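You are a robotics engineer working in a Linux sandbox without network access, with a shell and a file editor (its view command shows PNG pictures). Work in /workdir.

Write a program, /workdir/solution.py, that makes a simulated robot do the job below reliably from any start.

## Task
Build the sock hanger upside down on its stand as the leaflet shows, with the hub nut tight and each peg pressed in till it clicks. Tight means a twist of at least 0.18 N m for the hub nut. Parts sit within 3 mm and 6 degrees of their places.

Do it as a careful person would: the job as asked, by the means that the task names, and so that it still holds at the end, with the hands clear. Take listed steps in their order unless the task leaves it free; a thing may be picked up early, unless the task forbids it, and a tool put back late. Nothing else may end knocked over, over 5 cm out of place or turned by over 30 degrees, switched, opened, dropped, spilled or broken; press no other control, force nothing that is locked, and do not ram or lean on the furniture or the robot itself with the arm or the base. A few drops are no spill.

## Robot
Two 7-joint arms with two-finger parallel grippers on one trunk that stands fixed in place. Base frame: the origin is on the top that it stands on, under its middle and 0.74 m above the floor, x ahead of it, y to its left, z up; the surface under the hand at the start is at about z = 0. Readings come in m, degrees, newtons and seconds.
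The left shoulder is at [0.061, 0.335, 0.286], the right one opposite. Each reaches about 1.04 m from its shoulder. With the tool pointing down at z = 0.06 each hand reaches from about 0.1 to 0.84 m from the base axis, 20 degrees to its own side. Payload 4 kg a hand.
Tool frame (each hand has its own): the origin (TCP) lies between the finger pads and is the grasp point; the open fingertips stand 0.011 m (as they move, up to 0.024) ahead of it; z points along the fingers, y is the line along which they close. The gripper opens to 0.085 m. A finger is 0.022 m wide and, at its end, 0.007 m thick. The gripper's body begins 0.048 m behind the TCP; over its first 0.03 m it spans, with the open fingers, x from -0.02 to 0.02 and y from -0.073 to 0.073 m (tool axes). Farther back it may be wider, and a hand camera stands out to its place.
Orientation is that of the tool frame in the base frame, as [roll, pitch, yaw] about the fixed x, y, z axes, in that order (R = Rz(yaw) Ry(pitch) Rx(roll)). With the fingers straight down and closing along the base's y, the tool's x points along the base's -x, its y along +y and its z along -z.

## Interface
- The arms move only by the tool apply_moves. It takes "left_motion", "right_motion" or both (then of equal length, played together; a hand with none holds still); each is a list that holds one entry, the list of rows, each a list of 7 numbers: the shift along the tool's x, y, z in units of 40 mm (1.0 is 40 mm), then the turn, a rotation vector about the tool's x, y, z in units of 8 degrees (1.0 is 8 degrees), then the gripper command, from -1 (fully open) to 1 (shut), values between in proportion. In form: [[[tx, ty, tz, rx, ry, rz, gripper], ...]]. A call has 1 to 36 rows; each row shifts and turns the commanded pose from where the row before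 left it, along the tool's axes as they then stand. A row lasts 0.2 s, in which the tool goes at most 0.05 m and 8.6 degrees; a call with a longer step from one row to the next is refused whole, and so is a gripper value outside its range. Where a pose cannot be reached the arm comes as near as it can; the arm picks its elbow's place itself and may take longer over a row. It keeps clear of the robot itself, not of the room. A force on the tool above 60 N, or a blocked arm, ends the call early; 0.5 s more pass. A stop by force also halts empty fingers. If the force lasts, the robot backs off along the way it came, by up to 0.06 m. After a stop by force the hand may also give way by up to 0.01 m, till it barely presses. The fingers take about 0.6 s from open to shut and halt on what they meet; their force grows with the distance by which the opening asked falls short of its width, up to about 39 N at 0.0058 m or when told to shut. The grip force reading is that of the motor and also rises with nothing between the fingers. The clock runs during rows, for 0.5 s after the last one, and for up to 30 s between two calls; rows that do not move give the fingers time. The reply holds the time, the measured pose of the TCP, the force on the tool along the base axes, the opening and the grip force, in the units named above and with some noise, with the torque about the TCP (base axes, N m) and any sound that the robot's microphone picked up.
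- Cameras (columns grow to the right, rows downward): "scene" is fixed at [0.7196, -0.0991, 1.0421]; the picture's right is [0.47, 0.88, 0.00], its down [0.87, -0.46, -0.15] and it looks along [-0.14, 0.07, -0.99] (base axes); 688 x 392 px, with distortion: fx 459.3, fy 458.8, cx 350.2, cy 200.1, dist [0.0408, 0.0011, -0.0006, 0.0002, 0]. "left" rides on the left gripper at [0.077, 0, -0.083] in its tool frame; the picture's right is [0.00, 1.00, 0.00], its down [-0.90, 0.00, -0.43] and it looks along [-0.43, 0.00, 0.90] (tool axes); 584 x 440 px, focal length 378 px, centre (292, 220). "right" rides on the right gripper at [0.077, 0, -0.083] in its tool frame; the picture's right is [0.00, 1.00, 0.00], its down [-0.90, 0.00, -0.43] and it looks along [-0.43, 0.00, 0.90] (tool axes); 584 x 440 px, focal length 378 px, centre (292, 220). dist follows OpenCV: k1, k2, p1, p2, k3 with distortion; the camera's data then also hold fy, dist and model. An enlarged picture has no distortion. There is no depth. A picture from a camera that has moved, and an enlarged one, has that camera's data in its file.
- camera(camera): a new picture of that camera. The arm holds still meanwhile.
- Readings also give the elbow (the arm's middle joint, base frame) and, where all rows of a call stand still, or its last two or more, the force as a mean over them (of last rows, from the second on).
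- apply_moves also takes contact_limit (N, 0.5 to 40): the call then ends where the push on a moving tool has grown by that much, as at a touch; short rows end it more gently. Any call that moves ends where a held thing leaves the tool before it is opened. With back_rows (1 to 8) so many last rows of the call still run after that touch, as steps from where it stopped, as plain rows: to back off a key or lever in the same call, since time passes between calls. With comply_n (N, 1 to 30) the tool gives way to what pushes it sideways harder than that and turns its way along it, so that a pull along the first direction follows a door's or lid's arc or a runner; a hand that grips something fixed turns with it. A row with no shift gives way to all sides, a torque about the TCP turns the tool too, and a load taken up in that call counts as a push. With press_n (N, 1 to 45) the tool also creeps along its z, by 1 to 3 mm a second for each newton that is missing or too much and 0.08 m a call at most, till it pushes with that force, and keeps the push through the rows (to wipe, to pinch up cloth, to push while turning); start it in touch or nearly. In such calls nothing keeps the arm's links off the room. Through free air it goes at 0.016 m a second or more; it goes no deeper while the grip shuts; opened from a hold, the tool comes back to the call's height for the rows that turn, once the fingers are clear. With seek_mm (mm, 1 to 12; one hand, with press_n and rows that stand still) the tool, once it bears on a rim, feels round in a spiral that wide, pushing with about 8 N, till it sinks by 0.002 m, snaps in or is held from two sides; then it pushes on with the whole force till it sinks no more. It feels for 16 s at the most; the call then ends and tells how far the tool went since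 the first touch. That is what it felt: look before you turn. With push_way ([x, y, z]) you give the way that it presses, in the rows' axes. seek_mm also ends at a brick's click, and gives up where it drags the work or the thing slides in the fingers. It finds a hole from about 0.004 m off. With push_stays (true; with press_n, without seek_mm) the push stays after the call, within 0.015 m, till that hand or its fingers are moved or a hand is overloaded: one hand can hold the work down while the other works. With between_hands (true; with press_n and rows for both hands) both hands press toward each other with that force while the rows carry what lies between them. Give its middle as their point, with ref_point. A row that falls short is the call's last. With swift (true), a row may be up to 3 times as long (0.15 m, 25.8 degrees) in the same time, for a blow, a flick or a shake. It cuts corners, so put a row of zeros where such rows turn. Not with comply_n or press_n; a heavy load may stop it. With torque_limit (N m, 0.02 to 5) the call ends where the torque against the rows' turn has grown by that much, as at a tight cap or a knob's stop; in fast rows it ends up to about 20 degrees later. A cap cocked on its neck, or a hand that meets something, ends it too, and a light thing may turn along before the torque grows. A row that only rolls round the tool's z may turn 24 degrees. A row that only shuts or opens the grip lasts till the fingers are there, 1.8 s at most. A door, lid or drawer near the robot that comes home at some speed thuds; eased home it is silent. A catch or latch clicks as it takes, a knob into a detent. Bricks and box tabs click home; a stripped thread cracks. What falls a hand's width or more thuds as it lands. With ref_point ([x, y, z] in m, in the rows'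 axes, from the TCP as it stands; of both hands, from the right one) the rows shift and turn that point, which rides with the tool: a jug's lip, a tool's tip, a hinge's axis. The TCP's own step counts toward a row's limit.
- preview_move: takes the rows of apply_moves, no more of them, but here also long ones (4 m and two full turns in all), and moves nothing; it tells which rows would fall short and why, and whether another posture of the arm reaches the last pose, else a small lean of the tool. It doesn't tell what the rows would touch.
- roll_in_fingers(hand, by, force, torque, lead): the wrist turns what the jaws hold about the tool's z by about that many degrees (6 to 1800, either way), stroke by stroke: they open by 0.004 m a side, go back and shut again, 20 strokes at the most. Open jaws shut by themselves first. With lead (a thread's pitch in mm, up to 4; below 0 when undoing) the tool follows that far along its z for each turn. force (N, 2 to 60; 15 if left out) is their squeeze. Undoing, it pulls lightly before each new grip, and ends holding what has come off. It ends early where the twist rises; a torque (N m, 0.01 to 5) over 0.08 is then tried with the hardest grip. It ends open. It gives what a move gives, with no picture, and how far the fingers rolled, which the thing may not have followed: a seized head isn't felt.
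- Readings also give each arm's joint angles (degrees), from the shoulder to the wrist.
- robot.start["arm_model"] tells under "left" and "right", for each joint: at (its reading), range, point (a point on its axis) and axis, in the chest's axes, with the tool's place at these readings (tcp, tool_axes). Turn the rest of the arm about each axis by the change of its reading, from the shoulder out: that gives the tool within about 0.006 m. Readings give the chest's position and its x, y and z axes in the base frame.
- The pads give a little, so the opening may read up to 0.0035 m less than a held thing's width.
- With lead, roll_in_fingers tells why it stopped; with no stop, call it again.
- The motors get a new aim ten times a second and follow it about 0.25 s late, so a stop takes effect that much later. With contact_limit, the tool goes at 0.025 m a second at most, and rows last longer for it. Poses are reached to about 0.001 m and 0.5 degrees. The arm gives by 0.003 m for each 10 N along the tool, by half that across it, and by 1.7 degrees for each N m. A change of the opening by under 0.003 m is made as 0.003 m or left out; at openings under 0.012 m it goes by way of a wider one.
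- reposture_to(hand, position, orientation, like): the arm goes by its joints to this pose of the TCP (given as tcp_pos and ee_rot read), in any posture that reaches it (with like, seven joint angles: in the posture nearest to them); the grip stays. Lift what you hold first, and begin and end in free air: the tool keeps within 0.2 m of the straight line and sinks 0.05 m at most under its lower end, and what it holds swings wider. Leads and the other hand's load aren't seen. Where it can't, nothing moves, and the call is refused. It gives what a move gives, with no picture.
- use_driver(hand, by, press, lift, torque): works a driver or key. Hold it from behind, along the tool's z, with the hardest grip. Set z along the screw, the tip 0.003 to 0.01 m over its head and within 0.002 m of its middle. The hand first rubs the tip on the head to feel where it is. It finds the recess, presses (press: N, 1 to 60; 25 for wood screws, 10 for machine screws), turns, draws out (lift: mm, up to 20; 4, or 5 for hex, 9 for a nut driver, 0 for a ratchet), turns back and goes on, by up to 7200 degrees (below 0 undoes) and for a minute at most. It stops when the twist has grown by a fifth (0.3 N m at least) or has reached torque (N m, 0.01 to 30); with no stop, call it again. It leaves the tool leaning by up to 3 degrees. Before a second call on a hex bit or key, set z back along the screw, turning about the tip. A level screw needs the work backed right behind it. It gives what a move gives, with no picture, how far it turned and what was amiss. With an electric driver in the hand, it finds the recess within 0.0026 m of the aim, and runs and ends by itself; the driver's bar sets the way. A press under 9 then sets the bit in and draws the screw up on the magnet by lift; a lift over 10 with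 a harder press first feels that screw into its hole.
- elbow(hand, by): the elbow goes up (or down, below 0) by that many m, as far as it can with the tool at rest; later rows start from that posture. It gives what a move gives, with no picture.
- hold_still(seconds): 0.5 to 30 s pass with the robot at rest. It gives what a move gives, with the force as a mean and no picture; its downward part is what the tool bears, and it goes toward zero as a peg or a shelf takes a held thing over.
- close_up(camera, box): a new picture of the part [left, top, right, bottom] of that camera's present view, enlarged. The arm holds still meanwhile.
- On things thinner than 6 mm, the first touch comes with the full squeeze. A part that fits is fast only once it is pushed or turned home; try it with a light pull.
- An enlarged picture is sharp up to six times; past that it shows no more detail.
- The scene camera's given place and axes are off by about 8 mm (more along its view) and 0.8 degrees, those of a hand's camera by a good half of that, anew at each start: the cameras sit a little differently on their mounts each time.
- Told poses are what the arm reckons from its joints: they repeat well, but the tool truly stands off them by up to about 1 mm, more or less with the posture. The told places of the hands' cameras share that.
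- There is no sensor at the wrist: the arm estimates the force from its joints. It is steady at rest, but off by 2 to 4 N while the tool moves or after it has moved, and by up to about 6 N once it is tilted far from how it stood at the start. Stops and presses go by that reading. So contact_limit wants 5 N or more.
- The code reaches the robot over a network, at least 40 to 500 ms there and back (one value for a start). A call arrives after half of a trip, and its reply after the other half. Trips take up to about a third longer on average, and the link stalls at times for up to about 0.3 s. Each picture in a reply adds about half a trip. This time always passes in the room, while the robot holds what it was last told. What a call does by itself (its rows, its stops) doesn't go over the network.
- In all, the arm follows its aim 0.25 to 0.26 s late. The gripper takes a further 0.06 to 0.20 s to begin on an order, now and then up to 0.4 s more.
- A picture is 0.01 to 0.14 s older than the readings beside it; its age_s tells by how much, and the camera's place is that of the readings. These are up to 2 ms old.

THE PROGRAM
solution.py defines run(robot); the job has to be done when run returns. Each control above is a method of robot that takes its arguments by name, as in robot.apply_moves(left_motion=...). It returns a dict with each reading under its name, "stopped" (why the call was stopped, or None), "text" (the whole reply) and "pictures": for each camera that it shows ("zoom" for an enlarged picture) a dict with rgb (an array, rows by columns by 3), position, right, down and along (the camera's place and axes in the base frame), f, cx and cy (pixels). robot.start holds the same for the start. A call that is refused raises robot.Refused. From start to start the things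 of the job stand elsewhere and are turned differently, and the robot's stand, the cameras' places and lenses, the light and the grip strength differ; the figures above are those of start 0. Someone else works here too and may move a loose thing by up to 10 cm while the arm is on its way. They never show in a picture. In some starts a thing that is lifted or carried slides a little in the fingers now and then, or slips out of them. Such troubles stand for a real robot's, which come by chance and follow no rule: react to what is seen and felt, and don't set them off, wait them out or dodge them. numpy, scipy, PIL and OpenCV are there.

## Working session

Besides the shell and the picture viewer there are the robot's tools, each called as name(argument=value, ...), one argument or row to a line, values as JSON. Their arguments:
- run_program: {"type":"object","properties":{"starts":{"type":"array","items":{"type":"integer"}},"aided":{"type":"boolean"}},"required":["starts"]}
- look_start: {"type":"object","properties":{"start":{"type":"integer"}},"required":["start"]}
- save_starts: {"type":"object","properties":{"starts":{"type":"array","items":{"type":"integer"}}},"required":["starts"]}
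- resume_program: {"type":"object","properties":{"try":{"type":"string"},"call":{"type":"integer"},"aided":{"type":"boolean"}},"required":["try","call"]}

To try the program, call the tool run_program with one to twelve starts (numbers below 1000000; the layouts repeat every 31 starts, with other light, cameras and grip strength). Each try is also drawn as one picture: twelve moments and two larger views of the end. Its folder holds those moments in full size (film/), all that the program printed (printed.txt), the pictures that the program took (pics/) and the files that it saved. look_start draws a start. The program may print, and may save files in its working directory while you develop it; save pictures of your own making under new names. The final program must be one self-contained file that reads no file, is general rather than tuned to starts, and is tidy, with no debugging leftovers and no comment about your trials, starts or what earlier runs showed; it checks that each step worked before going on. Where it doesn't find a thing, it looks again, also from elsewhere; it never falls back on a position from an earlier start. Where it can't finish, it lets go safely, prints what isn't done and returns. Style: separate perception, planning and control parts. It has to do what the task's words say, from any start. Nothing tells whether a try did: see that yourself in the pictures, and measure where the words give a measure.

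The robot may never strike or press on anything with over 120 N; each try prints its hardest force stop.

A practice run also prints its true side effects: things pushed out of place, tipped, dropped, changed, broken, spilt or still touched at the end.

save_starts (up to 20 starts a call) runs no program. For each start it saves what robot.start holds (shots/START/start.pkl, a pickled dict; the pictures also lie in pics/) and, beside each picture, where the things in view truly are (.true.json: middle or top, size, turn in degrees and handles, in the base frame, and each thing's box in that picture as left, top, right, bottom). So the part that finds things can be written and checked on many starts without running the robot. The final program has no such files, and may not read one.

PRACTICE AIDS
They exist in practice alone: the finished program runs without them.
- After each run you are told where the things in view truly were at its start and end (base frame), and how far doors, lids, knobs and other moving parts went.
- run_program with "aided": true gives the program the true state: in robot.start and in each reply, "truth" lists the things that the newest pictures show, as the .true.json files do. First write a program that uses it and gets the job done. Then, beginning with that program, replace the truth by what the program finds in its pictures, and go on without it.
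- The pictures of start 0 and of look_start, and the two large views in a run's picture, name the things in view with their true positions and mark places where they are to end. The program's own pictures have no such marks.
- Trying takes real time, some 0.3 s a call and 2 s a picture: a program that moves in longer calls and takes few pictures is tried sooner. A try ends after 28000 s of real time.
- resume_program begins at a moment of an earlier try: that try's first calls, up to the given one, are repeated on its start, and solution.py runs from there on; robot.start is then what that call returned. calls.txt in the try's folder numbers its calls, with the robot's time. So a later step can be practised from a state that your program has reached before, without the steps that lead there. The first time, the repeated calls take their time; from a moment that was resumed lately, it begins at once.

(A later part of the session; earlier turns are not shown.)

```bash
cd /workdir; cat src/f_job.py | sed -n 1,420p
```

```text
# =============================================================================
# The job
# =============================================================================

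PARKING = (0.45, 0.42, 0.33)
UNSEEN = Solid([box(-2000, 2000, -2000, 2000, -50, 275)])
NUT_TORQUE = 0.4
PEG_FORCES = (36, 44)
ARM_PROBES_MM = ((0, 0), (0, 1), (0, -1), (1.2, 0), (-1.2, 0))
PEG_PROBES_MM = ((0, 0), (-1.5, 0), (1.5, 0), (0, 1.4), (0, -1.4), (3, 0), (-3, 0))
HOVER = {ARM: 30 * MM, NUT: 85 * MM, YELLOW_PEG: 32 * MM, RED_PEG: 32 * MM}
SURE = 0.5
"""The least share of its edges that a part must show to count as found."""


class Job:
    def __init__(self, robot):
        self.link = Link(robot)
        self.hands = [Hand(self.link, side) for side in ("left", "right")]
        self.bench, self.boards = None, {}
        self.failed_grasps, self.setbacks = [], deque(maxlen=7)
        self.next_hands = self.hands
        self.first_arms, self.doubts = [], [0.0] * ARM.count
        self.nut_tight, self.unclicked = False, []

    def build(self):
        self.persist(self.find_the_bench)
        for hand in self.hands:
            self.persist(self.calibrate, hand)
        self.persist(self.clear_the_stand, attempts=14)
        for _ in range(5):
            try:
                return self.assemble()
            except UpsideDown as finding:
                print(f"Undoing the nut: {finding}.")
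                self.persist(self.take_nut_off)
                self.persist(self.turn_arm_over, finding.index)
        raise Unfinished("the pegs do not click into one of the arms")

    def assemble(self):
        """The steps of the leaflet. The arms that may have tumbled over get their pegs first."""
        self.persist(self.turn_hub_to_its_stop)
        for _ in range(5):
            self.fit_all(ARM, range(ARM.count))
            if self.persist(self.check_the_arms):
                break
        if self.bench.lacking(ARM):
            raise Unfinished("the arms do not stay on their pins")
        self.fit_all(NUT, [0])
        self.persist(self.tighten_nut)
        self.persist(self.straighten)
        for kind in PEG_HOLES:
            self.fit_all(kind, sorted(range(kind.count), key=lambda index: -self.doubts[index]))
        self.persist(self.check_the_hanger)

    def persist(self, step, *arguments, attempts=8):
        """Runs a step, and after a mishap runs it again with empty hands."""
        last = None
        for _ in range(attempts):
            try:
                self.empty_hands()
                if isinstance(last, Lost):
                    self.take_stock()
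                return step(*arguments)
            except Mishap as mishap:
                last = mishap
                print(f"Trying again: {mishap}.")
        raise Unfinished(str(last))

    def left_to_do(self):
        counts = {kind: self.bench.lacking(kind) if self.bench else kind.count for kind in KINDS}
        return ([f"fit {count} x {kind.name}" for kind, count in counts.items() if count]
                + ["tighten the hub nut"] * (not self.nut_tight)
                + [f"press {kind.name} {index + 1} in till it clicks" for kind, index in self.unclicked])

    # ----- The two hands -----

    def partner(self, hand):
        return self.hands[hand is self.hands[0]]

    def obstacles(self):
        return self.bench.obstacles() if self.bench else UNSEEN

    def parking_pose(self, hand):
        place = np.multiply(PARKING, (1, np.sign(hand.reach.shoulder[1]), 1))
        return min((tool_down(place, yaw) for yaw in range(0, 360, 10)), key=lambda tool: hand.reach.effort(tool, hand.roll))

    def park(self, hand):
        goal = self.parking_pose(hand)
        if distance(hand.aim, goal) > 0.01:
            other = self.partner(hand)
            hand.travel(goal, Solid.union([self.obstacles(), other.body().at(other.tool)]))

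    def hand_for(self, spot):
        """The hand that works most easily over a spot, with the other one out of its way."""
        hand = min(self.hands, key=lambda hand: np.linalg.norm(hand.reach.shoulder - spot) + 0.3 * np.linalg.norm(hand.aim[:3, 3] - spot))
        self.park(self.partner(hand))
        return hand

    def empty_hands(self):
        for hand in self.hands:
            if hand.load and hand.gap < 3 * MM:
                below = flat_pose([*hand.held().pose[:2, 3], 19 * MM], 0)
                self.bench.loose.append(Part(hand.load.kind, below @ hand.load.kind.lies[0], 0.6))
                hand.release()
        for hand in self.hands:
            if hand.load:
                self.park(self.partner(hand))
                self.put_aside(hand)

    def set_down(self, hand):
        """Lowers the load onto whatever is below it and lets go of it there."""
        if hand.load:
            hand.feel(shift(z=-hand.aim[2, 3]) @ hand.aim)
            hand.release()
            hand.slide(hand.aim @ shift(z=-STANDOFF))

    def let_go(self):
        """Lays down whatever is held and takes both hands away."""
        self.next_hands = self.hands
        steps = [(self.empty_hands,)] * 2 + list(itertools.product((self.set_down, self.park), self.hands))
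        for step, *arguments in steps:
            try:
                step(*arguments)
            except Mishap as mishap:
                print(f"While letting go: {mishap}.")

    # ----- Finding things -----

    def scene_view(self):
        for hand in self.hands:
            self.park(hand)
        return View(self.link.call("camera", camera="scene")["pictures"]["scene"])

    def find_the_bench(self):
        view = self.scene_view()
        board, score = find_board(view)
        for hand in self.hands:
            if score < SURE:
                hand.travel(tool_down((0.5, 0.4 * hand.reach.shoulder[1], 0.45), 180), UNSEEN)
                view = hand.view()
                board, score = find_board(view)
        if score < SURE:
            raise Mishap("the work board was not found")
        leaflet, _ = find_leaflet(view, board)
        level = flat_pose([*board[:2, 3], 0], yaw_of(board[:3, 0]))
        self.bench = Bench(level, level @ inverse(board) @ leaflet, level @ HUB_ON_BOARD)
        self.note_scene(view, board)
        self.first_arms = [part.pose for part in self.bench.loose
                           if part.kind is ARM and beyond_board(part.pose[:3, 3], level) < 0]

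    def note_scene(self, view, board_as_seen):
        view.pose = self.bench.board @ inverse(board_as_seen) @ view.pose
        self.note(view)

    def note(self, view):
        bench = self.bench
        bench.note(view, find_parts(view, bench.board, [EASEL.at(bench.leaflet)], bench.fitted.values()))

    def calibrate(self, hand):
        """Looks at the stand from four sides, to learn where it is and how the hand's camera sits."""
        bench = self.bench
        self.park(self.partner(hand))
        over = bench.hub[:3, 3] + 0.125 * UP
        middle = min(range(0, 360, 10), key=lambda yaw: abs(hand.reach.roll(tool_down(over, yaw))))
        tools = sorted((tool_down(over, middle + side) for side in (-90, 0, 90)),
                       key=lambda tool: abs(hand.reach.roll(tool) - 90 * np.sign(hand.roll)))
        way = unit(-UP + 0.5 * unit((over - hand.reach.shoulder) * [1, 1, 0]))
        views = []
        for tool in tools + [frame(bench.hub[:3, 3] - 0.135 * way, way, tools[-1][:3, 0])]:
            hand.travel(tool, bench.obstacles(), FULL_OPENING)
            views.append(hand.view())
        correction, board, hub, score = calibrate(views, bench.board)
        if score < SURE:
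            raise Mishap(f"the {hand.side} camera did not find the stand")
        change = board @ inverse(bench.board)
        bench.move_board(change)
        bench.leaflet, bench.hub = change @ bench.leaflet, hub
        hand.correction, self.boards[hand] = correction, board

    def take_stock(self):
        """Finds the board and the hanger again, in case they have been pushed."""
        bench = self.bench
        hand, view = self.view_of_hanger(0.2)
        rough = search_pose(view, BOARD, self.boards[hand], 30 * MM, 2 * MM, (0, -2, 2), bench.fitted_solids())
        board, score = fit_pose([view], BOARD, rough, (2, 2, 0.5, 0, 0, 1), NEAR, bench.fitted_solids())
        if score > SURE:
            change = board @ inverse(self.boards[hand])
            bench.move_board(change)
            self.boards = {who: change @ place for who, place in self.boards.items()}
        quarters = wrap(yaw_of(bench.hub[:3, 0]) - yaw_of((bench.board @ HUB_ON_BOARD)[:3, 0])) - bench.hanger_yaw()
        shape, but = (CROSS, [ARM]) if (NUT, 0) in bench.fitted else (HUB, [])
        hub = search_pose(view, shape, bench.board @ HUB_ON_BOARD @ turn("z", quarters), 4 * MM, 1 * MM,
                          range(-6, 7), bench.fitted_solids(but))
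        bench.move_hanger(hub @ inverse(bench.hub))

    def look_at(self, hand, spot, yaws=range(0, 360, 45), rise=0.12):
        bench = self.bench
        tool = plan_look(spot, yaws, hand.reach, hand.roll, bench, rise)
        if tool is None:
            raise Mishap(f"the {hand.side} hand finds no place to look from")
        hand.travel(tool, bench.obstacles(), FULL_OPENING)
        view = hand.view()
        board, score = fit_pose([view], BOARD, self.boards[hand], (1, 1, 0.5, 0, 0, 0.2), FINE, bench.fitted_solids())
        bench.board = board if score > SURE else self.boards[hand]
        self.note(view)
        return view

    def search(self, kind):
        """Looks for a missing part with the scene camera, then close by with the hands' cameras."""
        bench = self.bench
        view = self.scene_view()
        self.note_scene(view, fit_pose([view], BOARD, bench.board, (15, 15, 12, 0.7, 0.7, 1), (20, 14, 10, 7, 5, 4, 3))[0])
        for x, y in [(0, 0), (0, -0.1), (0.1, 0), (0, 0.1), (-0.1, 0)] + list(itertools.product((-0.4, -0.24, 0.24, 0.4), (-0.1, 0.12))):
            if self.candidates(kind):
                return
            spot = apply(bench.board, (x, y, BOARD_TOP))
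            hand = self.hand_for(spot)
            if plan_look(spot, range(0, 360, 45), hand.reach, hand.roll, bench, 0.2) is not None:
                self.look_at(hand, spot, rise=0.2)
        if not self.candidates(kind):
            self.setbacks.clear()
            raise Mishap(f"no loose {kind.name} was found")

    def setbacks_at(self, part, hand=None):
        return sum(kind is part.kind and spacing_on_plan(place, part.pose) < 25 * MM and hand in (None, who)
                   for kind, place, who in self.setbacks)

    def candidates(self, kind):
        return [part for part in self.bench.loose if part.kind is kind and self.setbacks_at(part) < 2 + 4 * (part.score > 0.7)]

    def choose(self, parts, wanted_hands):
        """The easiest of the parts to go for, and the hand to do it."""
        def cost(hand, part):
            spot = part.pose[:3, 3]
            way = unit(-UP + 0.4 * unit((spot - hand.reach.shoulder) * [1, 1, 0]))
            upright, leaning = (hand.reach.strain(frame(spot, z, (1, 0, 0))) for z in (-UP, way))
            return (3 * upright + 30 * (min(upright, leaning) > 0.95) + 4 * (hand not in wanted_hands) - 10 * part.score
                    + 2 * self.setbacks_at(part, hand) + 2 * np.linalg.norm(hand.reach.shoulder - spot))

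        hand, part = min(itertools.product(self.hands, parts), key=lambda pair: cost(*pair))
        self.park(self.partner(hand))
        return hand, part

    def inspect(self, hand, part):
        """Finds a part again from close by, and with it what lies round it."""
        bench, kind = self.bench, part.kind
        self.setbacks.append((kind, part.pose, hand))
        for _ in range(3):
            level = part.level_frame()
            yaws = range(0, 360, 45) if kind is NUT else [yaw_of(level[:3, 0]) + by for by in (0, 180, 90, 270, 45, 225, 135, 315)]
            view = self.look_at(hand, level[:3, 3], yaws)
            near = sorted((other for other in bench.loose if other.kind is kind and other is not part),
                          key=lambda other: spacing_on_plan(other.pose, level))
            if not near or not 45 * MM < spacing_on_plan(near[0].pose, level) < 0.14 or part in bench.loose:
                break
            part = near[0]
        close = [other for other in bench.loose if spacing_on_plan(other.pose, level) < (other.kind.footprint[0] + kind.footprint[0]) / 2 + 20 * MM]
        views = [view, hand.zoom(apply(level, box(-50, 50, -50, 50, 0, 0)), kind.footprint[0] / 5)]
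        bench.loose = [other for other in bench.loose if other not in close]
        found = self.settle(views, close)
        if not any(other.kind is kind for other in found) and spacing_on_plan(level, bench.hub) < 0.18:
            found = self.settle(views, [other for other in find_parts(view, bench.board, [], bench.fitted.values(), 0.092)
                                        if other.kind is kind and spacing_on_plan(other.pose, bench.hub) < 0.14])
        found = [other for other in found if other.kind is kind]
        if not found:
            raise Mishap(f"the {kind.name} is not where it was seen")
        return min(found, key=lambda other: spacing_on_plan(other.pose, level))

    def settle(self, views, rough_parts):
        """Locates rough parts exactly and enters those that prove real. Returns them."""
        bench, found = self.bench, []
        screens = [STAND.at(bench.board)] + bench.fitted_solids()
        for part in sorted((locate(views, rough, bench.fixed(), screens) for rough in rough_parts), key=lambda part: -part.score):
            others = [BOARD.solid.at(bench.board)] + bench.fitted_solids() + [other.solid() for other in found]
            if part.score > SURE and all(other.gap(part.solid()) > -5 * MM for other in others):
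                found.append(part)
        bench.loose += found
        return found

    # ----- Handling -----

    def pick(self, hand, part, judge=detour_cost):
        """Grasps a located part and lifts it. One that is hemmed in is drawn clear instead."""
        bench = self.bench
        obstacles = bench.obstacles(but=part)
        grasp = plan_grasp(part, obstacles, hand.reach, hand.roll, self.failed_grasps, judge, most_cost=19)
        if grasp is None or (grasp.cost - judge(grasp.load) > 10 and self.setbacks_at(part) < 3):
            drag = plan_drag(part, bench, hand.reach, hand.roll)
            if drag:
                self.drag(hand, *drag)
                raise Mishap(f"the {part.kind.name} had to be drawn clear first")
        if grasp is None:
            raise Mishap(f"the {hand.side} hand finds no grasp on the {part.kind.name}")
        tool = self.approach(hand, part, grasp.tool, grasp.opening)
        self.failed_grasps.append(tool)
        short = hand.feel(tool)
        if short > 3.5 * MM or not hand.shut_on(grasp.load.width):
            hand.set_opening(grasp.opening)
            hand.slide(tool @ shift(z=-STANDOFF))
            raise Mishap(f"the fingers missed the {part.kind.name}")
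        self.failed_grasps.pop()
        bench.loose.remove(part)
        hand.load = Load(part.kind, shift(z=short) @ grasp.load.in_hand, grasp.load.width)
        hand.slide(hand.aim @ shift(z=-STANDOFF))

    def approach(self, hand, part, tool, opening):
        """Stops short of a tool pose on a part and looks once more. Returns that pose, corrected."""
        hand.travel(tool @ shift(z=-STANDOFF), self.obstacles(), opening)
        view = hand.zoom(part.solid().corners)
        seen, score = fit_pose([view], part.kind.shape, part.pose, (2, 2, 0.3, 0, 0, 2 * (part.kind is not NUT)), FINE,
                               [STAND.at(self.bench.board)] + self.bench.fitted_solids(), SAME)
        if score < 0.42 or distance(seen, part.pose) > 4 * MM:
            raise Mishap(f"the {part.kind.name} has moved")
        tool, part.pose = seen @ inverse(part.pose) @ tool, seen
        hand.slide(tool @ shift(z=-0.6 * STANDOFF), exact=True)
        return tool

    def drag(self, hand, tool, pull):
        hand.travel(tool @ shift(z=-STANDOFF), self.obstacles(), 0.0)
        hand.slide(shift(z=5 * MM) @ tool, exact=True)
        if hand.feel(shift(z=-4 * MM) @ tool, 7 * MM) < 8 * MM:
            hand.wipe(pull, 7)
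        hand.slide(hand.aim @ shift(z=-STANDOFF))

    def put_aside(self, hand):
        """Lays the load on a free spot, from where it can be grasped anew."""
        bench = self.bench
        tool = plan_put_aside(hand.load, bench, hand.reach, hand.roll, [other.reach for other in self.next_hands])
        if tool is None:
            raise Mishap(f"there is no room to lay down the {hand.load.kind.name}")
        hand.travel(shift(z=STANDOFF) @ tool, bench.obstacles())
        hand.feel(shift(z=-12 * MM) @ tool, 16 * MM)
        bench.loose.append(hand.held())
        hand.release()
        hand.slide(hand.aim @ shift(z=-STANDOFF))

    def check_load(self, hand, view):
        load, score = fit_load(view, hand.tool, hand.load)
        if score < 0.45:
            raise Mishap(f"the {load.kind.name} does not sit in the {hand.side} hand as it should")
        hand.load = load

    def hand_over(self, giver, taker):
        bench = self.bench
        plan = plan_handover(giver.load, giver.reach, taker.reach, giver.roll, taker.roll, giver.aim, bench)
        if plan is None:
            raise Mishap(f"the {giver.load.kind.name} needs another grip")
        tool, planned = plan
        giver.travel(tool, bench.obstacles())
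        self.check_load(giver, giver.zoom(giver.held().solid().corners))
        kind, options = giver.load.kind, taking_poses(giver.load)
        if not options or angle(min(options, key=lambda option: angle(option, planned)), planned) > 35:
            raise Mishap(f"the {kind.name} has slid too far to be passed over")
        grip = giver.tool @ min(options, key=lambda option: angle(option, planned))
        taker.travel(grip @ shift(z=-40 * MM), Solid.union([bench.obstacles(), giver.body().at(giver.tool)]), kind.width + RECEIVE)
        in_hand, short = inverse(grip) @ giver.held().pose, taker.feel(grip)
        if short > 4 * MM or not taker.shut_on(kind.width):
            taker.set_opening(kind.width + RECEIVE)
            taker.slide(grip @ shift(z=-60 * MM))
            raise Mishap(f"the {taker.side} hand missed the {kind.name}")
        taker.load = Load(kind, shift(z=short) @ in_hand, kind.width)
        giver.release()
        giver.slide(giver.aim @ shift(z=-60 * MM))
        self.park(giver)

    def fetch(self, kind, index):
        """Returns a hand that holds a part of that kind, ready for its seat."""
        seat = self.bench.seat(kind, index)
        strains = {hand: hand.reach.strain(shift(z=HOVER[kind]) @ seat @ kind.grips[0]) for hand in self.hands}
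        fitters = [hand for hand in self.hands if strains[hand] <= max(0.8, min(strains.values()))]
        self.next_hands = [self.partner(hand) for hand in fitters] if kind in PEG_HOLES else fitters
        if not self.candidates(kind):
            self.search(kind)
        hand, part = self.choose(self.candidates(kind), self.next_hands)
        part = self.inspect(hand, part)
        if kind is ARM:
            stray = min((spacing_on_plan(part.pose, place) for place in self.first_arms), default=0.0)
            self.doubts[index] = max(self.doubts[index], stray * (stray > 25 * MM))
        self.pick(hand, part, detour_cost if hand in self.next_hands else lambda load: 0.0)
        if is_ready(hand.load) and hand in fitters:
            return hand
        if self.partner(hand) not in fitters:
            raise Mishap(f"the {kind.name} needs another grip")
        self.hand_over(hand, self.partner(hand))
        return self.partner(hand)

    def clear_the_stand(self):
        """Moves aside the pegs and the nut if the finished arms would hem them in."""
        bench, passed = self.bench, []
        self.next_hands = self.hands

        def hemmed_in(part, most_cost):
            obstacles = Solid.union([bench.fixed(), HANGER.at(bench.board @ HUB_ON_BOARD)])
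            return not any(plan_grasp(part, obstacles, hand.reach, 0.0, most_cost=most_cost) for hand in self.hands)

        while True:
            doubtful = [part for kind in (NUT, *PEG_HOLES) for part in self.candidates(kind)
                        if spacing_on_plan(part.pose, bench.hub) < 0.19
                        and all(spacing_on_plan(part.pose, place) > 12 * MM for place in passed)
                        and any(hemmed_in(Part(kind, part.level_frame() @ turn("z", end) @ kind.lies[0]), 3.5) for end in (0, 180))]
            if not doubtful:
                return
            hand, part = self.choose(doubtful, self.hands)
            part = self.inspect(hand, part)
            if hemmed_in(part, 5.0):
                self.pick(hand, part, lambda load: 0.0)
                self.put_aside(hand)
                part = bench.loose[-1]
            passed.append(part.pose)

    # ----- Fitting -----

    def refit_hub(self, view, hidden_by=()):
        """Follows the hub. Seen close to its stop, it is taken to stand there."""
        bench = self.bench
        screens = bench.fitted_solids() + list(hidden_by)
        hub, score = max((fit_pose([view], HUB, bench.hub @ turn("z", by), (2, 2, 0.3, 0, 0, 2), NEAR, screens)
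```

```bash
cd /workdir; cat src/f_job.py | sed -n 420,800p
```

```text
        hub, score = max((fit_pose([view], HUB, bench.hub @ turn("z", by), (2, 2, 0.3, 0, 0, 2), NEAR, screens)
                          for by in (0, -4, 4)), key=lambda fit: fit[1] - angle(fit[0], bench.hub) / 60)
        if score < 0.25:
            raise Lost("the hub was not made out")
        bench.hub = hub
        if abs(bench.hub_slack()) < 3:
            bench.hub = fit_pose([view], HUB, hub @ turn("z", -bench.hub_slack()), (1, 1, 0.3, 0, 0, 0), FINE, screens)[0]

    def over_hub(self, hand, height):
        """The easiest upright tool pose on the hub's axis, with the jaws between the arms."""
        tools = [self.bench.hub @ tool_down((0, 0, height), yaw) for yaw in range(45, 360, 90)]
        return min(tools, key=lambda tool: hand.reach.effort(tool, 0.5 * hand.roll))

    def turn_hub_to_its_stop(self):
        """Takes up the hub's play in its stand, so that tightening the nut will not twist it under the arms."""
        bench = self.bench
        hand = self.hand_for(bench.hub[:3, 3])
        height = 13.5 * MM + fingertip(8 * MM)
        hand.travel(shift(z=STANDOFF) @ self.over_hub(hand, height), bench.obstacles(), 30 * MM)
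        self.refit_hub(hand.zoom(HUB.solid.at(bench.hub).corners))
        tool = self.over_hub(hand, height)
        hand.slide(shift(z=12 * MM) @ tool, exact=True)
        turned = hand.feel(tool) < 3 * MM and hand.shut_on(8 * MM)
        if turned:
            hand.turn_against(bench.hub_slack() + 3, 0.25)
            bench.move_hanger(bench.hub @ turn("z", -bench.hub_slack()) @ inverse(bench.hub))
        hand.set_opening(30 * MM)
        hand.slide(shift(z=STANDOFF) @ hand.aim)
        self.refit_hub(hand.zoom(HUB.solid.at(bench.hub).corners))
        if not turned or abs(bench.hub_slack()) > 4:
            raise Mishap("the hub did not turn to its stop")

    def fit_all(self, kind, indices):
        for index in indices:
            if (kind, index) not in self.bench.fitted:
                self.persist(self.fit, kind, index, attempts=20)
                print(f"Fitted {kind.name} {kind.count - self.bench.lacking(kind)} of {kind.count}.")

    def fit(self, kind, index):
        if kind in PEG_HOLES and abs(self.bench.hanger_yaw()) > 2:
            self.straighten()
        self.seat_load(self.fetch(kind, index), index)
        self.setbacks.clear()

    def seat_load(self, hand, index):
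        kind = hand.load.kind
        seat_it = {ARM: self.lay_arm, NUT: self.start_nut}.get(kind, self.press_peg)
        if not any(seat_it(hand, index, self.line_up(hand, index)) for _ in range(3)):
            raise Mishap(f"the {kind.name} does not go onto its seat")

    def seat_for(self, hand, index):
        """The seat of the held part; of a round part's seats, the one easiest for the arm."""
        kind, in_hand = hand.load.kind, hand.load.in_hand
        turns = {ARM: [0], NUT: range(0, 360, 15)}.get(kind, (0, 180))
        seats = [self.bench.seat(kind, index) @ turn("z", by) for by in turns]
        seats = [seat for seat in seats if self.has_room(hand, seat @ inverse(in_hand))]
        if not seats:
            raise Mishap(f"the {kind.name} cannot be fitted in this grip")
        roll = 0.0 if kind is NUT else hand.roll
        return min(seats, key=lambda seat: min(hand.reach.effort(seat @ inverse(in_hand), roll), 9)
                   + angle(seat, hand.held().pose) / 900)

    def has_room(self, hand, tool):
        """Whether the fingers keep off the hanger as they press in a peg and let go of it."""
        return hand.load.kind not in PEG_HOLES or all(
            self.bench.fixed().gap(gripper(hand.load.width + more).at(tool)) > 1 * MM for more in (0, RELEASE))

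    def line_up(self, hand, index):
        """Hovers over the seat and sees it and the held part in one picture. Returns the tool pose that seats it."""
        bench, kind = self.bench, hand.load.kind
        seat = self.seat_for(hand, index)
        on_seat = inverse(bench.seat(kind, index)) @ seat
        hand.travel(shift(z=HOVER[kind]) @ seat @ inverse(hand.load.in_hand), bench.obstacles())
        if kind in PEG_HOLES:
            below = apply(seat, box(-35, 35, -35, 35, 30, 30))
        else:
            below = HUB.solid.at(bench.hub).corners.reshape(-1, 3)
        view = hand.zoom(np.vstack([below, hand.held().solid().corners.reshape(-1, 3)]), 5 * MM)
        self.check_load(hand, view)
        if kind in PEG_HOLES:
            self.refit_arms(view, [index], [hand.held().solid()])
        else:
            self.refit_hub(view, [hand.held().solid()])
        tool = bench.seat(kind, index) @ on_seat @ inverse(hand.load.in_hand)
        if not is_ready(hand.load) or not self.has_room(hand, tool):
            raise Mishap(f"the {kind.name} has slid in the fingers")
        return tool

    def refit_arms(self, view, indices, hidden_by=()):
        """Follows some of the fastened arms, and with them the whole hanger."""
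        bench, places = self.bench, {}
        screens = bench.fitted_solids(but=[ARM]) + list(hidden_by)
        for index, by in itertools.product(indices, (0, -2.5, 2.5, -5, 5)):
            if index not in places:
                guess = bench.hub @ turn("z", by) @ inverse(bench.hub) @ bench.fitted[ARM, index].pose
                seen, score = fit_pose([view], ARM.shape, guess, (2, 2, 0.2, 0, 0, 1), NEAR[1:], screens)
                if score > 0.55:
                    places[index] = seen
        if 2 * len(places) < len(indices):
            raise Lost("the arms were not made out")
        bench.move_arms(places)

    def sighting(self, view, kind, seat, spread, but=None):
        """A part as it is seen near its seat."""
        return Part(kind, *fit_pose([view], kind.shape, seat, spread, NEAR[1:], self.bench.fitted_solids([but])))

    def arm_on_pin(self, view, index):
        """Enters the arm at that pin as fitted if it lies flat on it, else as loose. Returns whether it is fitted."""
        bench = self.bench
        bench.fitted.pop((ARM, index), None)
        seat, pin = bench.seat(ARM, index), shift(x=PIN_HOLE * MM)
        for by in (0, -4, 4, -8, 8):
            arm = self.sighting(view, ARM, seat @ pin @ turn("z", by) @ inverse(pin), (2, 2, 2, 1, 2, 2))
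            if (arm.score > 0.6 and distance(arm.pose @ pin, seat @ pin) < 2.5 * MM
                    and angle_between(arm.pose[:3, 2], UP) < 3):
                place = flat_pose([*arm.pose[:2, 3], seat[2, 3]], yaw_of(arm.pose[:3, 0]))
                bench.fitted[ARM, index] = Part(ARM, place)
                return True
        bench.loose.append(Part(ARM, seat, SURE))
        return False

    def lay_arm(self, hand, index, tool):
        """Lowers the held arm, at and round its place, till it sinks onto the pin. Returns whether it did."""
        seat = self.bench.seat(ARM, index)
        for probe in ARM_PROBES_MM:
            over = pose(seat[:3, :2] @ probe * MM) @ tool
            hand.slide(shift(z=15 * MM) @ over, exact=True)
            if hand.feel(shift(z=-2 * MM) @ over, 4 * MM) < 5.5 * MM:
                break
        else:
            hand.slide(shift(z=HOVER[ARM]) @ tool)
            return False
        hand.release()
        hand.slide(shift(z=45 * MM) @ over)
        hub_top = apply(self.bench.hub, box(-36, 36, -36, 36, 0, 0))
        view = hand.zoom(np.vstack([apply(seat, ARM_BODY), hub_top]), 5 * MM)
        if not self.arm_on_pin(view, index):
            raise Mishap("the arm does not lie true on its pin")
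        return True

    def view_of_hanger(self, height=0.15):
        hand = self.hand_for(self.bench.hub[:3, 3])
        hand.travel(self.over_hub(hand, height), self.bench.obstacles(), FULL_OPENING)
        return hand, hand.view()

    def grip_arm(self, place):
        """Shuts a hand on the outer half of the arm that lies at about that place. Returns the hand."""
        hand = self.hand_for(place[:3, 3])
        tool = min((place @ shift(x=38 * MM) @ ARM.grips[0] @ turn("z", flip) for flip in (0, 180)),
                   key=lambda tool: hand.reach.effort(tool, hand.roll))
        hand.travel(shift(z=STANDOFF) @ tool, self.bench.obstacles(), ARM.width + 2 * RELEASE)
        hand.slide(shift(z=14 * MM) @ tool, exact=True)
        if hand.feel(tool) > 3.5 * MM or not hand.shut_on(ARM.width):
            hand.release()
            hand.slide(shift(z=STANDOFF) @ tool)
            raise Mishap("the fingers missed the arm")
        return hand

    def check_the_arms(self):
        """Returns whether all arms lie true. Those that lie askew on their pins are nudged into line."""
        bench = self.bench
        _, view = self.view_of_hanger()
        self.refit_hub(view)
        if not all([self.arm_on_pin(view, index) for index in range(ARM.count)]):
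            return False
        if abs(bench.hub_slack()) > 1:
            self.turn_hub_to_its_stop()
            return False
        askew = [index for index in range(ARM.count) if angle(bench.fitted[ARM, index].pose, bench.seat(ARM, index)) > 1.3]
        for index in askew:
            hand = self.grip_arm(bench.seat(ARM, index))
            bench.fitted[ARM, index].pose = bench.seat(ARM, index)
            hand.release()
            hand.slide(shift(z=STANDOFF) @ hand.aim)
        return not askew

    def turn_arm_over(self, index):
        """One hand lifts an arm off its pin; the other takes it from below and lays it back."""
        bench = self.bench
        _, view = self.view_of_hanger()
        self.refit_hub(view)
        if (ARM, index) in bench.fitted and self.arm_on_pin(view, index):
            hand = self.grip_arm(bench.fitted[ARM, index].pose)
            arm = bench.fitted.pop((ARM, index))
            hand.load = Load(ARM, inverse(hand.tool) @ arm.pose @ turn("x", 180), ARM.width)
            hand.slide(shift(z=HOVER[ARM]) @ hand.aim)
            self.hand_over(hand, self.partner(hand))
            self.seat_load(self.partner(hand), index)

    def start_nut(self, hand, index, tool):
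        """Sets the nut on the stud and gives it its first turns."""
        tool = NUT_ON_STUD @ inverse(NUT_ON_HUB) @ tool
        hand.slide(shift(z=8 * MM) @ tool, exact=True)
        hand.feel(shift(z=-4 * MM) @ tool, 6 * MM)
        hand.load = None
        hand.screw(720, NUT_TORQUE)
        nut = self.nut_on_stud(hand)
        if nut is None:
            raise Mishap("the nut did not take the thread")
        self.bench.fitted[NUT, index] = nut
        return True

    def nut_on_stud(self, hand):
        """Lifts the open fingers and looks. Returns the nut if it sits square on the stud."""
        bench = self.bench
        hand.set_opening(NUT.width + 2 * RELEASE)
        hand.slide(shift(z=30 * MM) @ hand.aim)
        bench.fitted.pop((NUT, 0), None)
        seat = bench.hub @ NUT_ON_HUB @ shift(z=3 * MM)
        nut = self.sighting(hand.zoom(NUT.solid.at(seat).corners), NUT, seat, (1.5, 1.5, 4, 2, 2, 0))
        if nut.score > SURE and spacing_on_plan(nut.pose, seat) < 3 * MM and angle_between(nut.pose[:3, 2], UP) < 4:
            bench.fitted[NUT, 0] = nut
            return nut
        bench.loose.append(Part(NUT, nut.pose, 0.8))
        return None

    def straddle_nut(self, hand):
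        nut = self.bench.fitted[NUT, 0].pose
        tool = pose(nut[:3, 3] + NUT.grips[0][:3, 3], self.over_hub(hand, 0.04)[:3, :3])
        hand.travel(shift(z=STANDOFF) @ tool, self.bench.obstacles(), NUT.width + RELEASE)
        hand.slide(shift(z=18 * MM) @ tool, exact=True)
        if hand.feel(tool) > 4 * MM:
            hand.slide(shift(z=STANDOFF) @ tool)
            raise Mishap("the fingers missed the nut")

    def tighten_nut(self):
        bench = self.bench
        for _ in range(6):
            if (NUT, 0) not in bench.fitted:
                self.fit(NUT, 0)
            hand = self.hand_for(bench.hub[:3, 3])
            self.straddle_nut(hand)
            tight = ("twist" in hand.screw(720, NUT_TORQUE) and hand.shut_on(NUT.width)
                     and hand.turn_against(25, NUT_TORQUE))
            nut = self.nut_on_stud(hand)
            if tight and nut and nut.pose[2, 3] - bench.seat(NUT, 0)[2, 3] < 3 * MM:
                self.nut_tight = True
                print("The hub nut is tight.")
                return
        raise Mishap("the nut does not come tight")

    def take_nut_off(self):
        bench = self.bench
        self.nut_tight = False
        for _ in range(8):
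            if (NUT, 0) not in bench.fitted:
                return
            hand = self.hand_for(bench.hub[:3, 3])
            self.straddle_nut(hand)
            hand.screw(-1080, 3 * NUT_TORQUE)
            bench.move_hanger(bench.hub @ turn("z", HUB_PLAY - bench.hanger_yaw()) @ inverse(bench.hub))
            if hand.gap > NUT.width + 3 * MM:
                self.nut_on_stud(hand)
            elif hand.shut_on(NUT.width):
                del bench.fitted[NUT, 0]
                hand.load = Load(NUT, inverse(NUT.grips[0]), NUT.width)
                hand.slide(shift(z=STANDOFF) @ hand.aim)
                self.put_aside(hand)
        raise Mishap("the nut does not come off")

    def straighten(self):
        """Turns the fastened hanger by its nut until the arms lie along the stand."""
        bench = self.bench
        for _ in range(4):
            hand, view = self.view_of_hanger(0.13)
            self.refit_arms(view, range(ARM.count))
            by = bench.hanger_yaw()
            if abs(by) < 1:
                return
            self.straddle_nut(hand)
            if hand.shut_on(NUT.width):
                hand.turn_against(by, 0.15)
                bench.move_hanger(bench.hub @ turn("z", -by) @ inverse(bench.hub))
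            hand.release()
            hand.slide(shift(z=STANDOFF) @ hand.aim)

    def peg_height(self, hand, kind, index):
        """How far a peg stands above its seat; infinite if none is seen there."""
        seat = self.bench.seat(kind, index)
        view = hand.zoom(apply(seat, np.vstack([PEG_BODY, box(-30, 30, -30, 30, 30, 30)])))
        with suppress(Lost):
            self.refit_arms(view, [index], [kind.solid.at(seat)])
        seat = self.bench.seat(kind, index)
        peg = max((self.sighting(view, kind, shift(z=rise * MM) @ seat, (0.4, 0.4, 3, 1, 1, 6)) for rise in (0, 5, 9)),
                  key=lambda peg: peg.score)
        return peg.pose[2, 3] - seat[2, 3] if peg.score > 0.4 else np.inf

    def find_hole(self, hand, tool, seat):
        """Touches down with the stem at and round the hole's place, and ends where it sinks deepest.

        Returns how far the peg then stands above its seat.
        """
        def touch(probe):
            over = pose(seat[:3, :2] @ probe * MM) @ tool
            hand.slide(shift(z=PEG_STEM + 7 * MM) @ over, exact=True)
            return hand.feel(shift(z=-PEG_STEM) @ over, 2 * PEG_STEM + 4 * MM) - PEG_STEM

        heights = {}
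        for probe in PEG_PROBES_MM:
            heights[probe] = touch(probe)
            if min(heights.values()) < max(PEG_STEM - 0.6 * MM, max(heights.values()) - 2.5 * MM):
                break
        deepest = min(heights, key=heights.get)
        return heights[probe] if deepest == probe else touch(deepest)

    def push_on_peg(self, hand, seat):
        """Presses on the end of a standing peg with the shut fingers. Returns whether it clicked."""
        tool = frame(seat[:3, 3] + (PEG_HALF_LENGTH + fingertip(0)) * UP, -UP, hand.aim[:3, 0])
        hand.travel(shift(z=STANDOFF) @ tool, self.bench.obstacles(), 0.0)
        clicked = hand.feel(shift(z=-3 * MM) @ tool, PEG_STEM + 6 * MM) > 1 * MM and hand.press(PEG_FORCES[-1], -UP)
        hand.slide(shift(z=STANDOFF) @ tool)
        return clicked

    def draw_peg_out(self, hand, index):
        """Lifts the held peg. Returns whether it came out; if the hanger came along, sets that down again."""
        arm, down, lift = self.bench.fitted[ARM, index], hand.aim, 10 * MM
        hand.slide(shift(z=lift) @ down)
        view = hand.zoom(arm.solid().corners)
        screens = self.bench.fitted_solids(but=[ARM]) + [hand.held().solid()]
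        seen, _ = max((fit_pose([view], ARM.shape, shift(z=rise) @ arm.pose, (0.3, 1.5, 4, 1, 1, 1), FINE, screens)
                       for rise in (0, lift / 2, lift)), key=lambda fit: fit[1])
        if seen[2, 3] - arm.pose[2, 3] < 0.4 * lift:
            hand.slide(shift(z=HOVER[hand.load.kind]) @ down)
            return True
        hand.feel(down)
        return False

    def press_peg(self, hand, index, tool):
        bench, kind = self.bench, hand.load.kind
        self.link.heard_click()
        touched_at = self.find_hole(hand, tool, bench.seat(kind, index))
        clicked = any(hand.press(force, -UP) for force in PEG_FORCES)
        if not clicked:
            sunk = min(touched_at, self.peg_height(hand, kind, index)) < 3 * MM
            if self.draw_peg_out(hand, index):
                if sunk and (YELLOW_PEG, index) not in bench.fitted:
                    raise UpsideDown(index)
                return False
        overlap = apply(inverse(hand.load.in_hand), fingertip(kind.width) * UP)[2] + PEG_HALF_LENGTH
        hand.release()
        hand.slide(shift(z=overlap + 16 * MM) @ tool)
        height = self.peg_height(hand, kind, index)
        peg = Part(kind, bench.seat(kind, index), 0.6)
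        if not clicked and height == np.inf:
            bench.loose.append(peg)
            raise Mishap(f"the {kind.name} is not in its hole")
        bench.fitted[kind, index] = peg
        if not clicked or 5 * MM < height < np.inf:
            clicked = self.push_on_peg(hand, peg.pose) or clicked
        if not clicked:
            self.unclicked.append((kind, index))
        return True

    def check_the_hanger(self):
        self.straighten()
        _, view = self.view_of_hanger()
        for (kind, index), part in self.bench.fitted.items():
            if self.sighting(view, kind, part.pose, (1.5, 1.5, 1.5, 1, 1, 3), part).score < 0.3:
                print(f"The {kind.name} {index + 1} could not be confirmed in the last picture.")


def run(robot):
    job = Job(robot)
    try:
        job.build()
    except Unfinished as reason:
        print(f"Stopped because {reason}.")
    job.let_go()
    left = job.left_to_do()
    print(f"Not done: {', '.join(left)}." if left else "The sock hanger is built.")
```

```bash
cd /workdir; cat /tmp/j2.py; cat /tmp/body.py; cat dev/mkresume.py; cat dev/wrap.py; cat dev/rp.py; grep -n "REFUSED\|reposture" runs/016_start1/trace.txt | cut -c1-250 | head
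```

```text
import sys; sys.path.insert(0,'/workdir/dev')
from rp import *
for d in sorted(os.listdir('/workdir/runs')):
    if not d[:3].isdigit() or int(d[:3])<11 or not os.path.exists('/workdir/runs/%s/calls.pkl'%d): continue
    C=calls(d); st=unpack(C[0][3])
    for side in('left','right'):
        R=Reach(st,side); out=[]; prev=None; errs=[]; q5=[];q3=[]
        for n in sorted(C):
            r=C[n][3]
            if isinstance(r,dict) and side+'_joint angles' in r:
                q=r[side+'_joint angles']; s=(q[1]<0,q[5]<0)
                T=pose(r[side+'_tcp_pos'],Rotation.from_euler('xyz',r[side+'_ee_rot'],degrees=True).as_matrix())
                if not any(s): errs.append(wrap(q[6]-R.roll(T))); q5.append(q[4]); q3.append(q[2])
                if s!=prev: out.append('%d:%s%s'%(n,'-+'[not s[0]],'-+'[not s[1]])); prev=s
        print(d,side,' '.join(out),'| err',np.round(np.percentile(errs,[0,5,50,95,100])) if errs else None,'q5',(min(q5),max(q5)) if q5 else None,'q3',(min(q3),max(q3)) if q3 else None)
    print('   short:',[(n,[l for l in C[n][3]['text'].split('\n') if 'out of reach' in l][0].split('(')[1][:45]) for n in C if isinstance(C[n][3],dict) and 'out of reach' in C[n][3].get('text','')][:4])
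def _rest(self):
    for h in self.hands: h.aim=h.tool
    hand=self.hands[0]
    hand.load=Load(YELLOW_PEG,twist([7*MM,0,20*MM,0,-90,0]),YELLOW_PEG.width); hand.opening=0
    self.persist(self.park,hand,attempts=2)
    print(hand.joints)
"""python mkresume.py RUN n [body.py] -> /tmp/resume.py : resumes with the last state saved at or before call n"""
from rp import *
d,n=sys.argv[1],int(sys.argv[2]); st=[s for s in states(d) if s['n']<=n][-1]; print('state from call',st['n'])
start=dict(calls(d)[0][3]); 
start['pictures']={c:dict(p,rgb=cv2.imencode('.png',np.zeros_like(cv2.imdecode(p['rgb'],-1)))[1]) for c,p in start['pictures'].items()}
def plain(x):
    return x
st=dict(st,n=n)
open('/tmp/resume.py','w').write('RESUME=%r\n'%pickle.dumps((st,start),protocol=2)+(open(sys.argv[3]).read() if len(sys.argv)>3 else ''))


# ---------------- development wrapper ----------------
import pickle as _pk, time as _tm, traceback as _tb, io as _io
_plain_run = run
class _D: depth=0; n=0; t=0.0; out=None; job=None; states=None; hook=None
def _log(s):
    if _D.out: _D.out.write('%3d %6.1f %s%s\n'%(_D.n,_D.t,' '*_D.depth,s)); _D.out.flush()
def _fmt(x):
    if isinstance(x,np.ndarray) and x.shape==(4,4):
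        return '<%.1f %.1f %.1f y%.1f t%.0f>'%(*(x[:3,3]*1000),yaw_of(x[:3,0] if abs(x[2,2])>.5 else x[:3,2]),min(angle_between(x[:3,2],UP),angle_between(x[:3,2],-UP)))
    if isinstance(x,np.ndarray): return str(np.round(x,3).tolist()) if x.size<8 else '[..]'
    if isinstance(x,Part): return '%s%s s%.2f'%(x.kind.name,_fmt(x.pose),x.score)
    if isinstance(x,Load): return 'Load(%s %s w%.0f)'%(x.kind.name,np.round(untwist(x.in_hand)*[1e3,1e3,1e3,1,1,1],1).tolist(),x.width*1000)
    if isinstance(x,Grasp): return 'Grasp(%s o%.0f w%.0f c%.1f)'%(_fmt(x.tool),x.opening*1000,x.load.width*1000,x.cost)
    if isinstance(x,Kind): return x.name
    if isinstance(x,Hand): return x.side
    if isinstance(x,(float,np.floating)): return '%.4g'%x
    if isinstance(x,(tuple,list)): return '('+', '.join(filter(None,map(_fmt,x)))+')' if len(x)<14 else '(%d)'%len(x)
    if isinstance(x,(str,int,bool,np.bool_)) or x is None: return str(x)
    return ''
def _trace(f,name,enter=True):
    def g(*a,**k):
        if enter: _log('%s %s'%(name,_fmt(a))); _D.depth+=1
        try: r=f(*a,**k)
        except Exception as e:
            if enter: _D.depth-=1
            raise
        if enter: _D.depth-=1
        if r is not None or not enter: _log('%s -> %s'%(name,_fmt(r)))
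        if _D.hook: _D.hook(name,a,k,r)
        return r
    return g
for _n in 'find_the_bench calibrate clear_the_stand turn_hub_to_its_stop fit search inspect pick approach drag put_aside hand_over line_up lay_arm check_the_arms start_nut screw nut_on_stud tighten_nut straighten press_peg find_hole push_on_peg take_stock peg_height check_the_hanger look_at park take_nut_off turn_arm_over grip_arm draw_peg_out'.split():
    if hasattr(Job,_n): setattr(Job,_n,_trace(getattr(Job,_n),_n,_n not in('peg_height','park','look_at')) if _n not in('park','look_at') else getattr(Job,_n))
for _n in 'feel press shut_on turn_against screw wipe'.split(): setattr(Hand,_n,_trace(getattr(Hand,_n),_n,False))
def _outer(f,name):
    def g(*a,**k):
        busy=getattr(_D,'busy',False); _D.busy=True
        try: return f(*a,**k) if busy else _trace(f,name,False)(*a,**k)
        finally: _D.busy=busy
    return g
for _n in 'find_board find_leaflet calibrate find_parts locate fit_load fit_pose plan_grasp plan_drag plan_put_aside plan_handover'.split(): globals()[_n]=_outer(globals()[_n],_n)
_print=print
def print(*a): _print('[%d %.0fs]'%(_D.n,_D.t),*a); _log('PRINT '+' '.join(map(str,a)))
def _pack(r):
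    r=dict(r); r['pictures']={c:dict(p,rgb=cv2.imencode('.png',p['rgb'])[1]) for c,p in r.get('pictures',{}).items()}; return r
class _Recorder:
    def __init__(s,robot,folder='.'):
        s.robot,s.start,s.Refused=robot,robot.start,robot.Refused; s.f=open(folder+'/calls.pkl','wb'); _pk.dump((0,'start',{},_pack(robot.start)),s.f)
    def __getattr__(s,name):
        def call(**k):
            _D.n+=1
            try: r=getattr(s.robot,name)(**k)
            except s.Refused as e: _log('REFUSED %s %s'%(name,e)); _pk.dump((_D.n,name,k,str(e)),s.f); raise
            dt=r.get('t',_D.t)-_D.t; _D.t+=dt; _pk.dump((_D.n,name,k,_pack(r)),s.f); s.f.flush()
            side=k.get('hand') or ('left' if 'left_motion' in k else 'right' if 'right_motion' in k else None)
            opts=' '.join('%s=%s'%(a,_fmt(b)) for a,b in k.items() if 'motion' not in a and a!='hand')
            if side:
                T=pose(r[side+'_tcp_pos'],Rotation.from_euler('xyz',r[side+'_ee_rot'],degrees=True).as_matrix())
                extra=' '.join('%s=%s'%(a,b) for a,b in r.items() if b and not a.startswith(('left','right','chest')) and a not in('t','text','pictures','truth'))
                _log('# %s %s%s %s +%.1fs %s g%.1f F%s q2=%.0f q7=%.0f ez%.2f %s'%(side[0].upper(),name.replace('apply_moves','mv'),len(k.get(side+'_motion',[[]])[0]) or '',opts,dt,_fmt(T),r[side+'_finger_gap']*1000,np.round(r[side+'_ft_force']).astype(int).tolist(),r[side+'_joint angles'][1],r[side+'_joint angles'][6],r[side+'_elbow'][2],extra))
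            else: _log('# %s %s'%(name,opts))
            return r
        return call
def _state(job):
    part=lambda p:(p.kind.name,p.pose,p.score); b=job.bench
    return dict(n=_D.n,bench=(b.board,b.leaflet,b.hub,[part(p) for p in b.loose],{(k[0].name,k[1]):part(p) for k,p in b.fitted.items()}),
        hands=[(h.correction,h.aim,h.opening,job.boards.get(h)) for h in job.hands],tight=job.nut_tight,doubts=(job.first_arms,job.doubts))
def _restore(job,st):
    K={k.name:k for k in KINDS}; part=lambda p:Part(K[p[0]],p[1],p[2]); b=st['bench']
    job.bench=Bench(b[0],b[1],b[2],[part(p) for p in b[3]],{(K[k[0]],k[1]):part(p) for k,p in b[4].items()})
    for h,(c,a,o,bd) in zip(job.hands,st['hands']): h.correction,h.aim,h.opening=c,a,o; job.boards[h]=bd
    job.nut_tight=st['tight']
    if 'doubts' in st: job.first_arms,job.doubts=st['doubts']
_persist=Job.persist
def _persist_logged(self,step,*a,**k):
    _D.job=self
    if self.bench and _D.states and not any(h.load for h in self.hands): _pk.dump(_state(self),_D.states); _D.states.flush(); _log('STATE saved')
    return _persist(self,step,*a,**k)
Job.persist=_persist_logged
def _stream(path):
    with open(path,'rb') as f:
        while True:
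            try: yield _pk.load(f)
            except EOFError: return
def _unpack(r):
    r=dict(r); r['pictures']={c:dict(p,rgb=cv2.imdecode(p['rgb'],-1)) for c,p in r.get('pictures',{}).items()}; return r
RESUME=None
def run(robot,folder='.'):
    _D.out=open(folder+'/trace.txt','w'); _D.states=open(folder+'/states.pkl','wb'); _D.n=0; _D.t=robot.start['t']; _D.depth=0
    rec=_Recorder(robot,folder); c0=_tm.process_time()
    try:
        if RESUME:
            st,start=_pk.loads(RESUME); now=robot.start; rec.start=_unpack(start); job=Job(rec); job.link.readings.update(now); _D.n=st['n']; _restore(job,st)
            try: _rest(job)
            except Unfinished as e: print('Stopped',e)
            job.let_go()
        else: _plain_run(rec)
    except Exception: _log(_tb.format_exc()); _print(_tb.format_exc()[-900:])
    _print('calls %d, t %.0f, cpu %.0f'%(_D.n,_D.t,_tm.process_time()-c0))
def _rest(self):
    self.assemble()
"""helpers to look at a recorded try"""
import core
from core import *
exec(compile(open('/workdir/dev/wrap.py').read(),'wrap','exec'),core.__dict__) if os.environ.get('WRAP') else None
def rdir(d): return glob.glob('/workdir/runs/'+d+'*')[0] if not os.path.isdir('/workdir/runs/'+d) else '/workdir/runs/'+d
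def stream(path):
    with open(path,'rb') as f:
        while True:
            try: yield pickle.load(f)
            except EOFError: return
def unpack(r):
    r=dict(r); r['pictures']={c:dict(p,rgb=cv2.imdecode(p['rgb'],-1)) for c,p in r.get('pictures',{}).items()}; return r
def calls(d): return {c[0]:c for c in stream(rdir(d)+'/calls.pkl')}
def states(d): return list(stream(rdir(d)+'/states.pkl'))
def pics(d,ns,out='/workdir/pics/m.png',cols=3,scale=.8):
    C=calls(d); ims=[]
    for n in ns:
        for c,p in unpack(C[n][3])['pictures'].items():
            im=p['rgb'][:,:,::-1].copy(); cv2.putText(im,'%d %s'%(n,c),(4,16),0,.6,(255,0,255),2); ims.append(im)
    mont(ims,out,cols,scale)
class Done(BaseException): pass
class Replay:
    """feeds the recorded replies back"""
    class Refused(Exception): pass
    def __init__(s,d,until=10**6):
        s.C=calls(d); s.start=unpack(s.C[0][3]); s.n=0; s.until=until
    def __getattr__(s,name):
        def call(**k):
            s.n+=1
            if s.n>s.until or s.n not in s.C: raise Done
            n,nm,kk,r=s.C[s.n]
            if nm!=name: print('diverged at',n,nm,name); raise Done
            if isinstance(r,str): raise s.Refused(r)
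            return unpack(r)
        return call
def bench_at(d,n):
    st=[s for s in states(d) if s['n']<=n][-1]; K={k.name:k for k in KINDS}; part=lambda p:Part(K[p[0]],p[1],p[2]); b=st['bench']
    return Bench(b[0],b[1],b[2],[part(p) for p in b[3]],{(K[k[0]],k[1]):part(p) for k,p in b[4].items()}),st
def view_at(C,n,st):
    side=C[n][2]['camera']; p=list(unpack(C[n][3])['pictures'].values())[0]
    if side=='scene': return View(p)
    m=max(k for k in C if k<=n and isinstance(C[k][3],dict) and side+'_finger_gap' in C[k][3])
    return View(p,st['hands'][side=='right'][0],min(C[m][3][side+'_finger_gap'],.085))
def f(T): return '<%.1f %.1f %.1f y%.1f t%.0f>'%(*(T[:3,3]*1000),yaw_of(T[:3,0] if abs(T[2,2])>.5 else T[:3,2]),min(angle_between(T[:3,2],UP),angle_between(T[:3,2],-UP)))
if __name__=='__main__': pics(sys.argv[1],[int(a) for a in sys.argv[2:]],cols=3 if len(sys.argv)>6 else 2)
```

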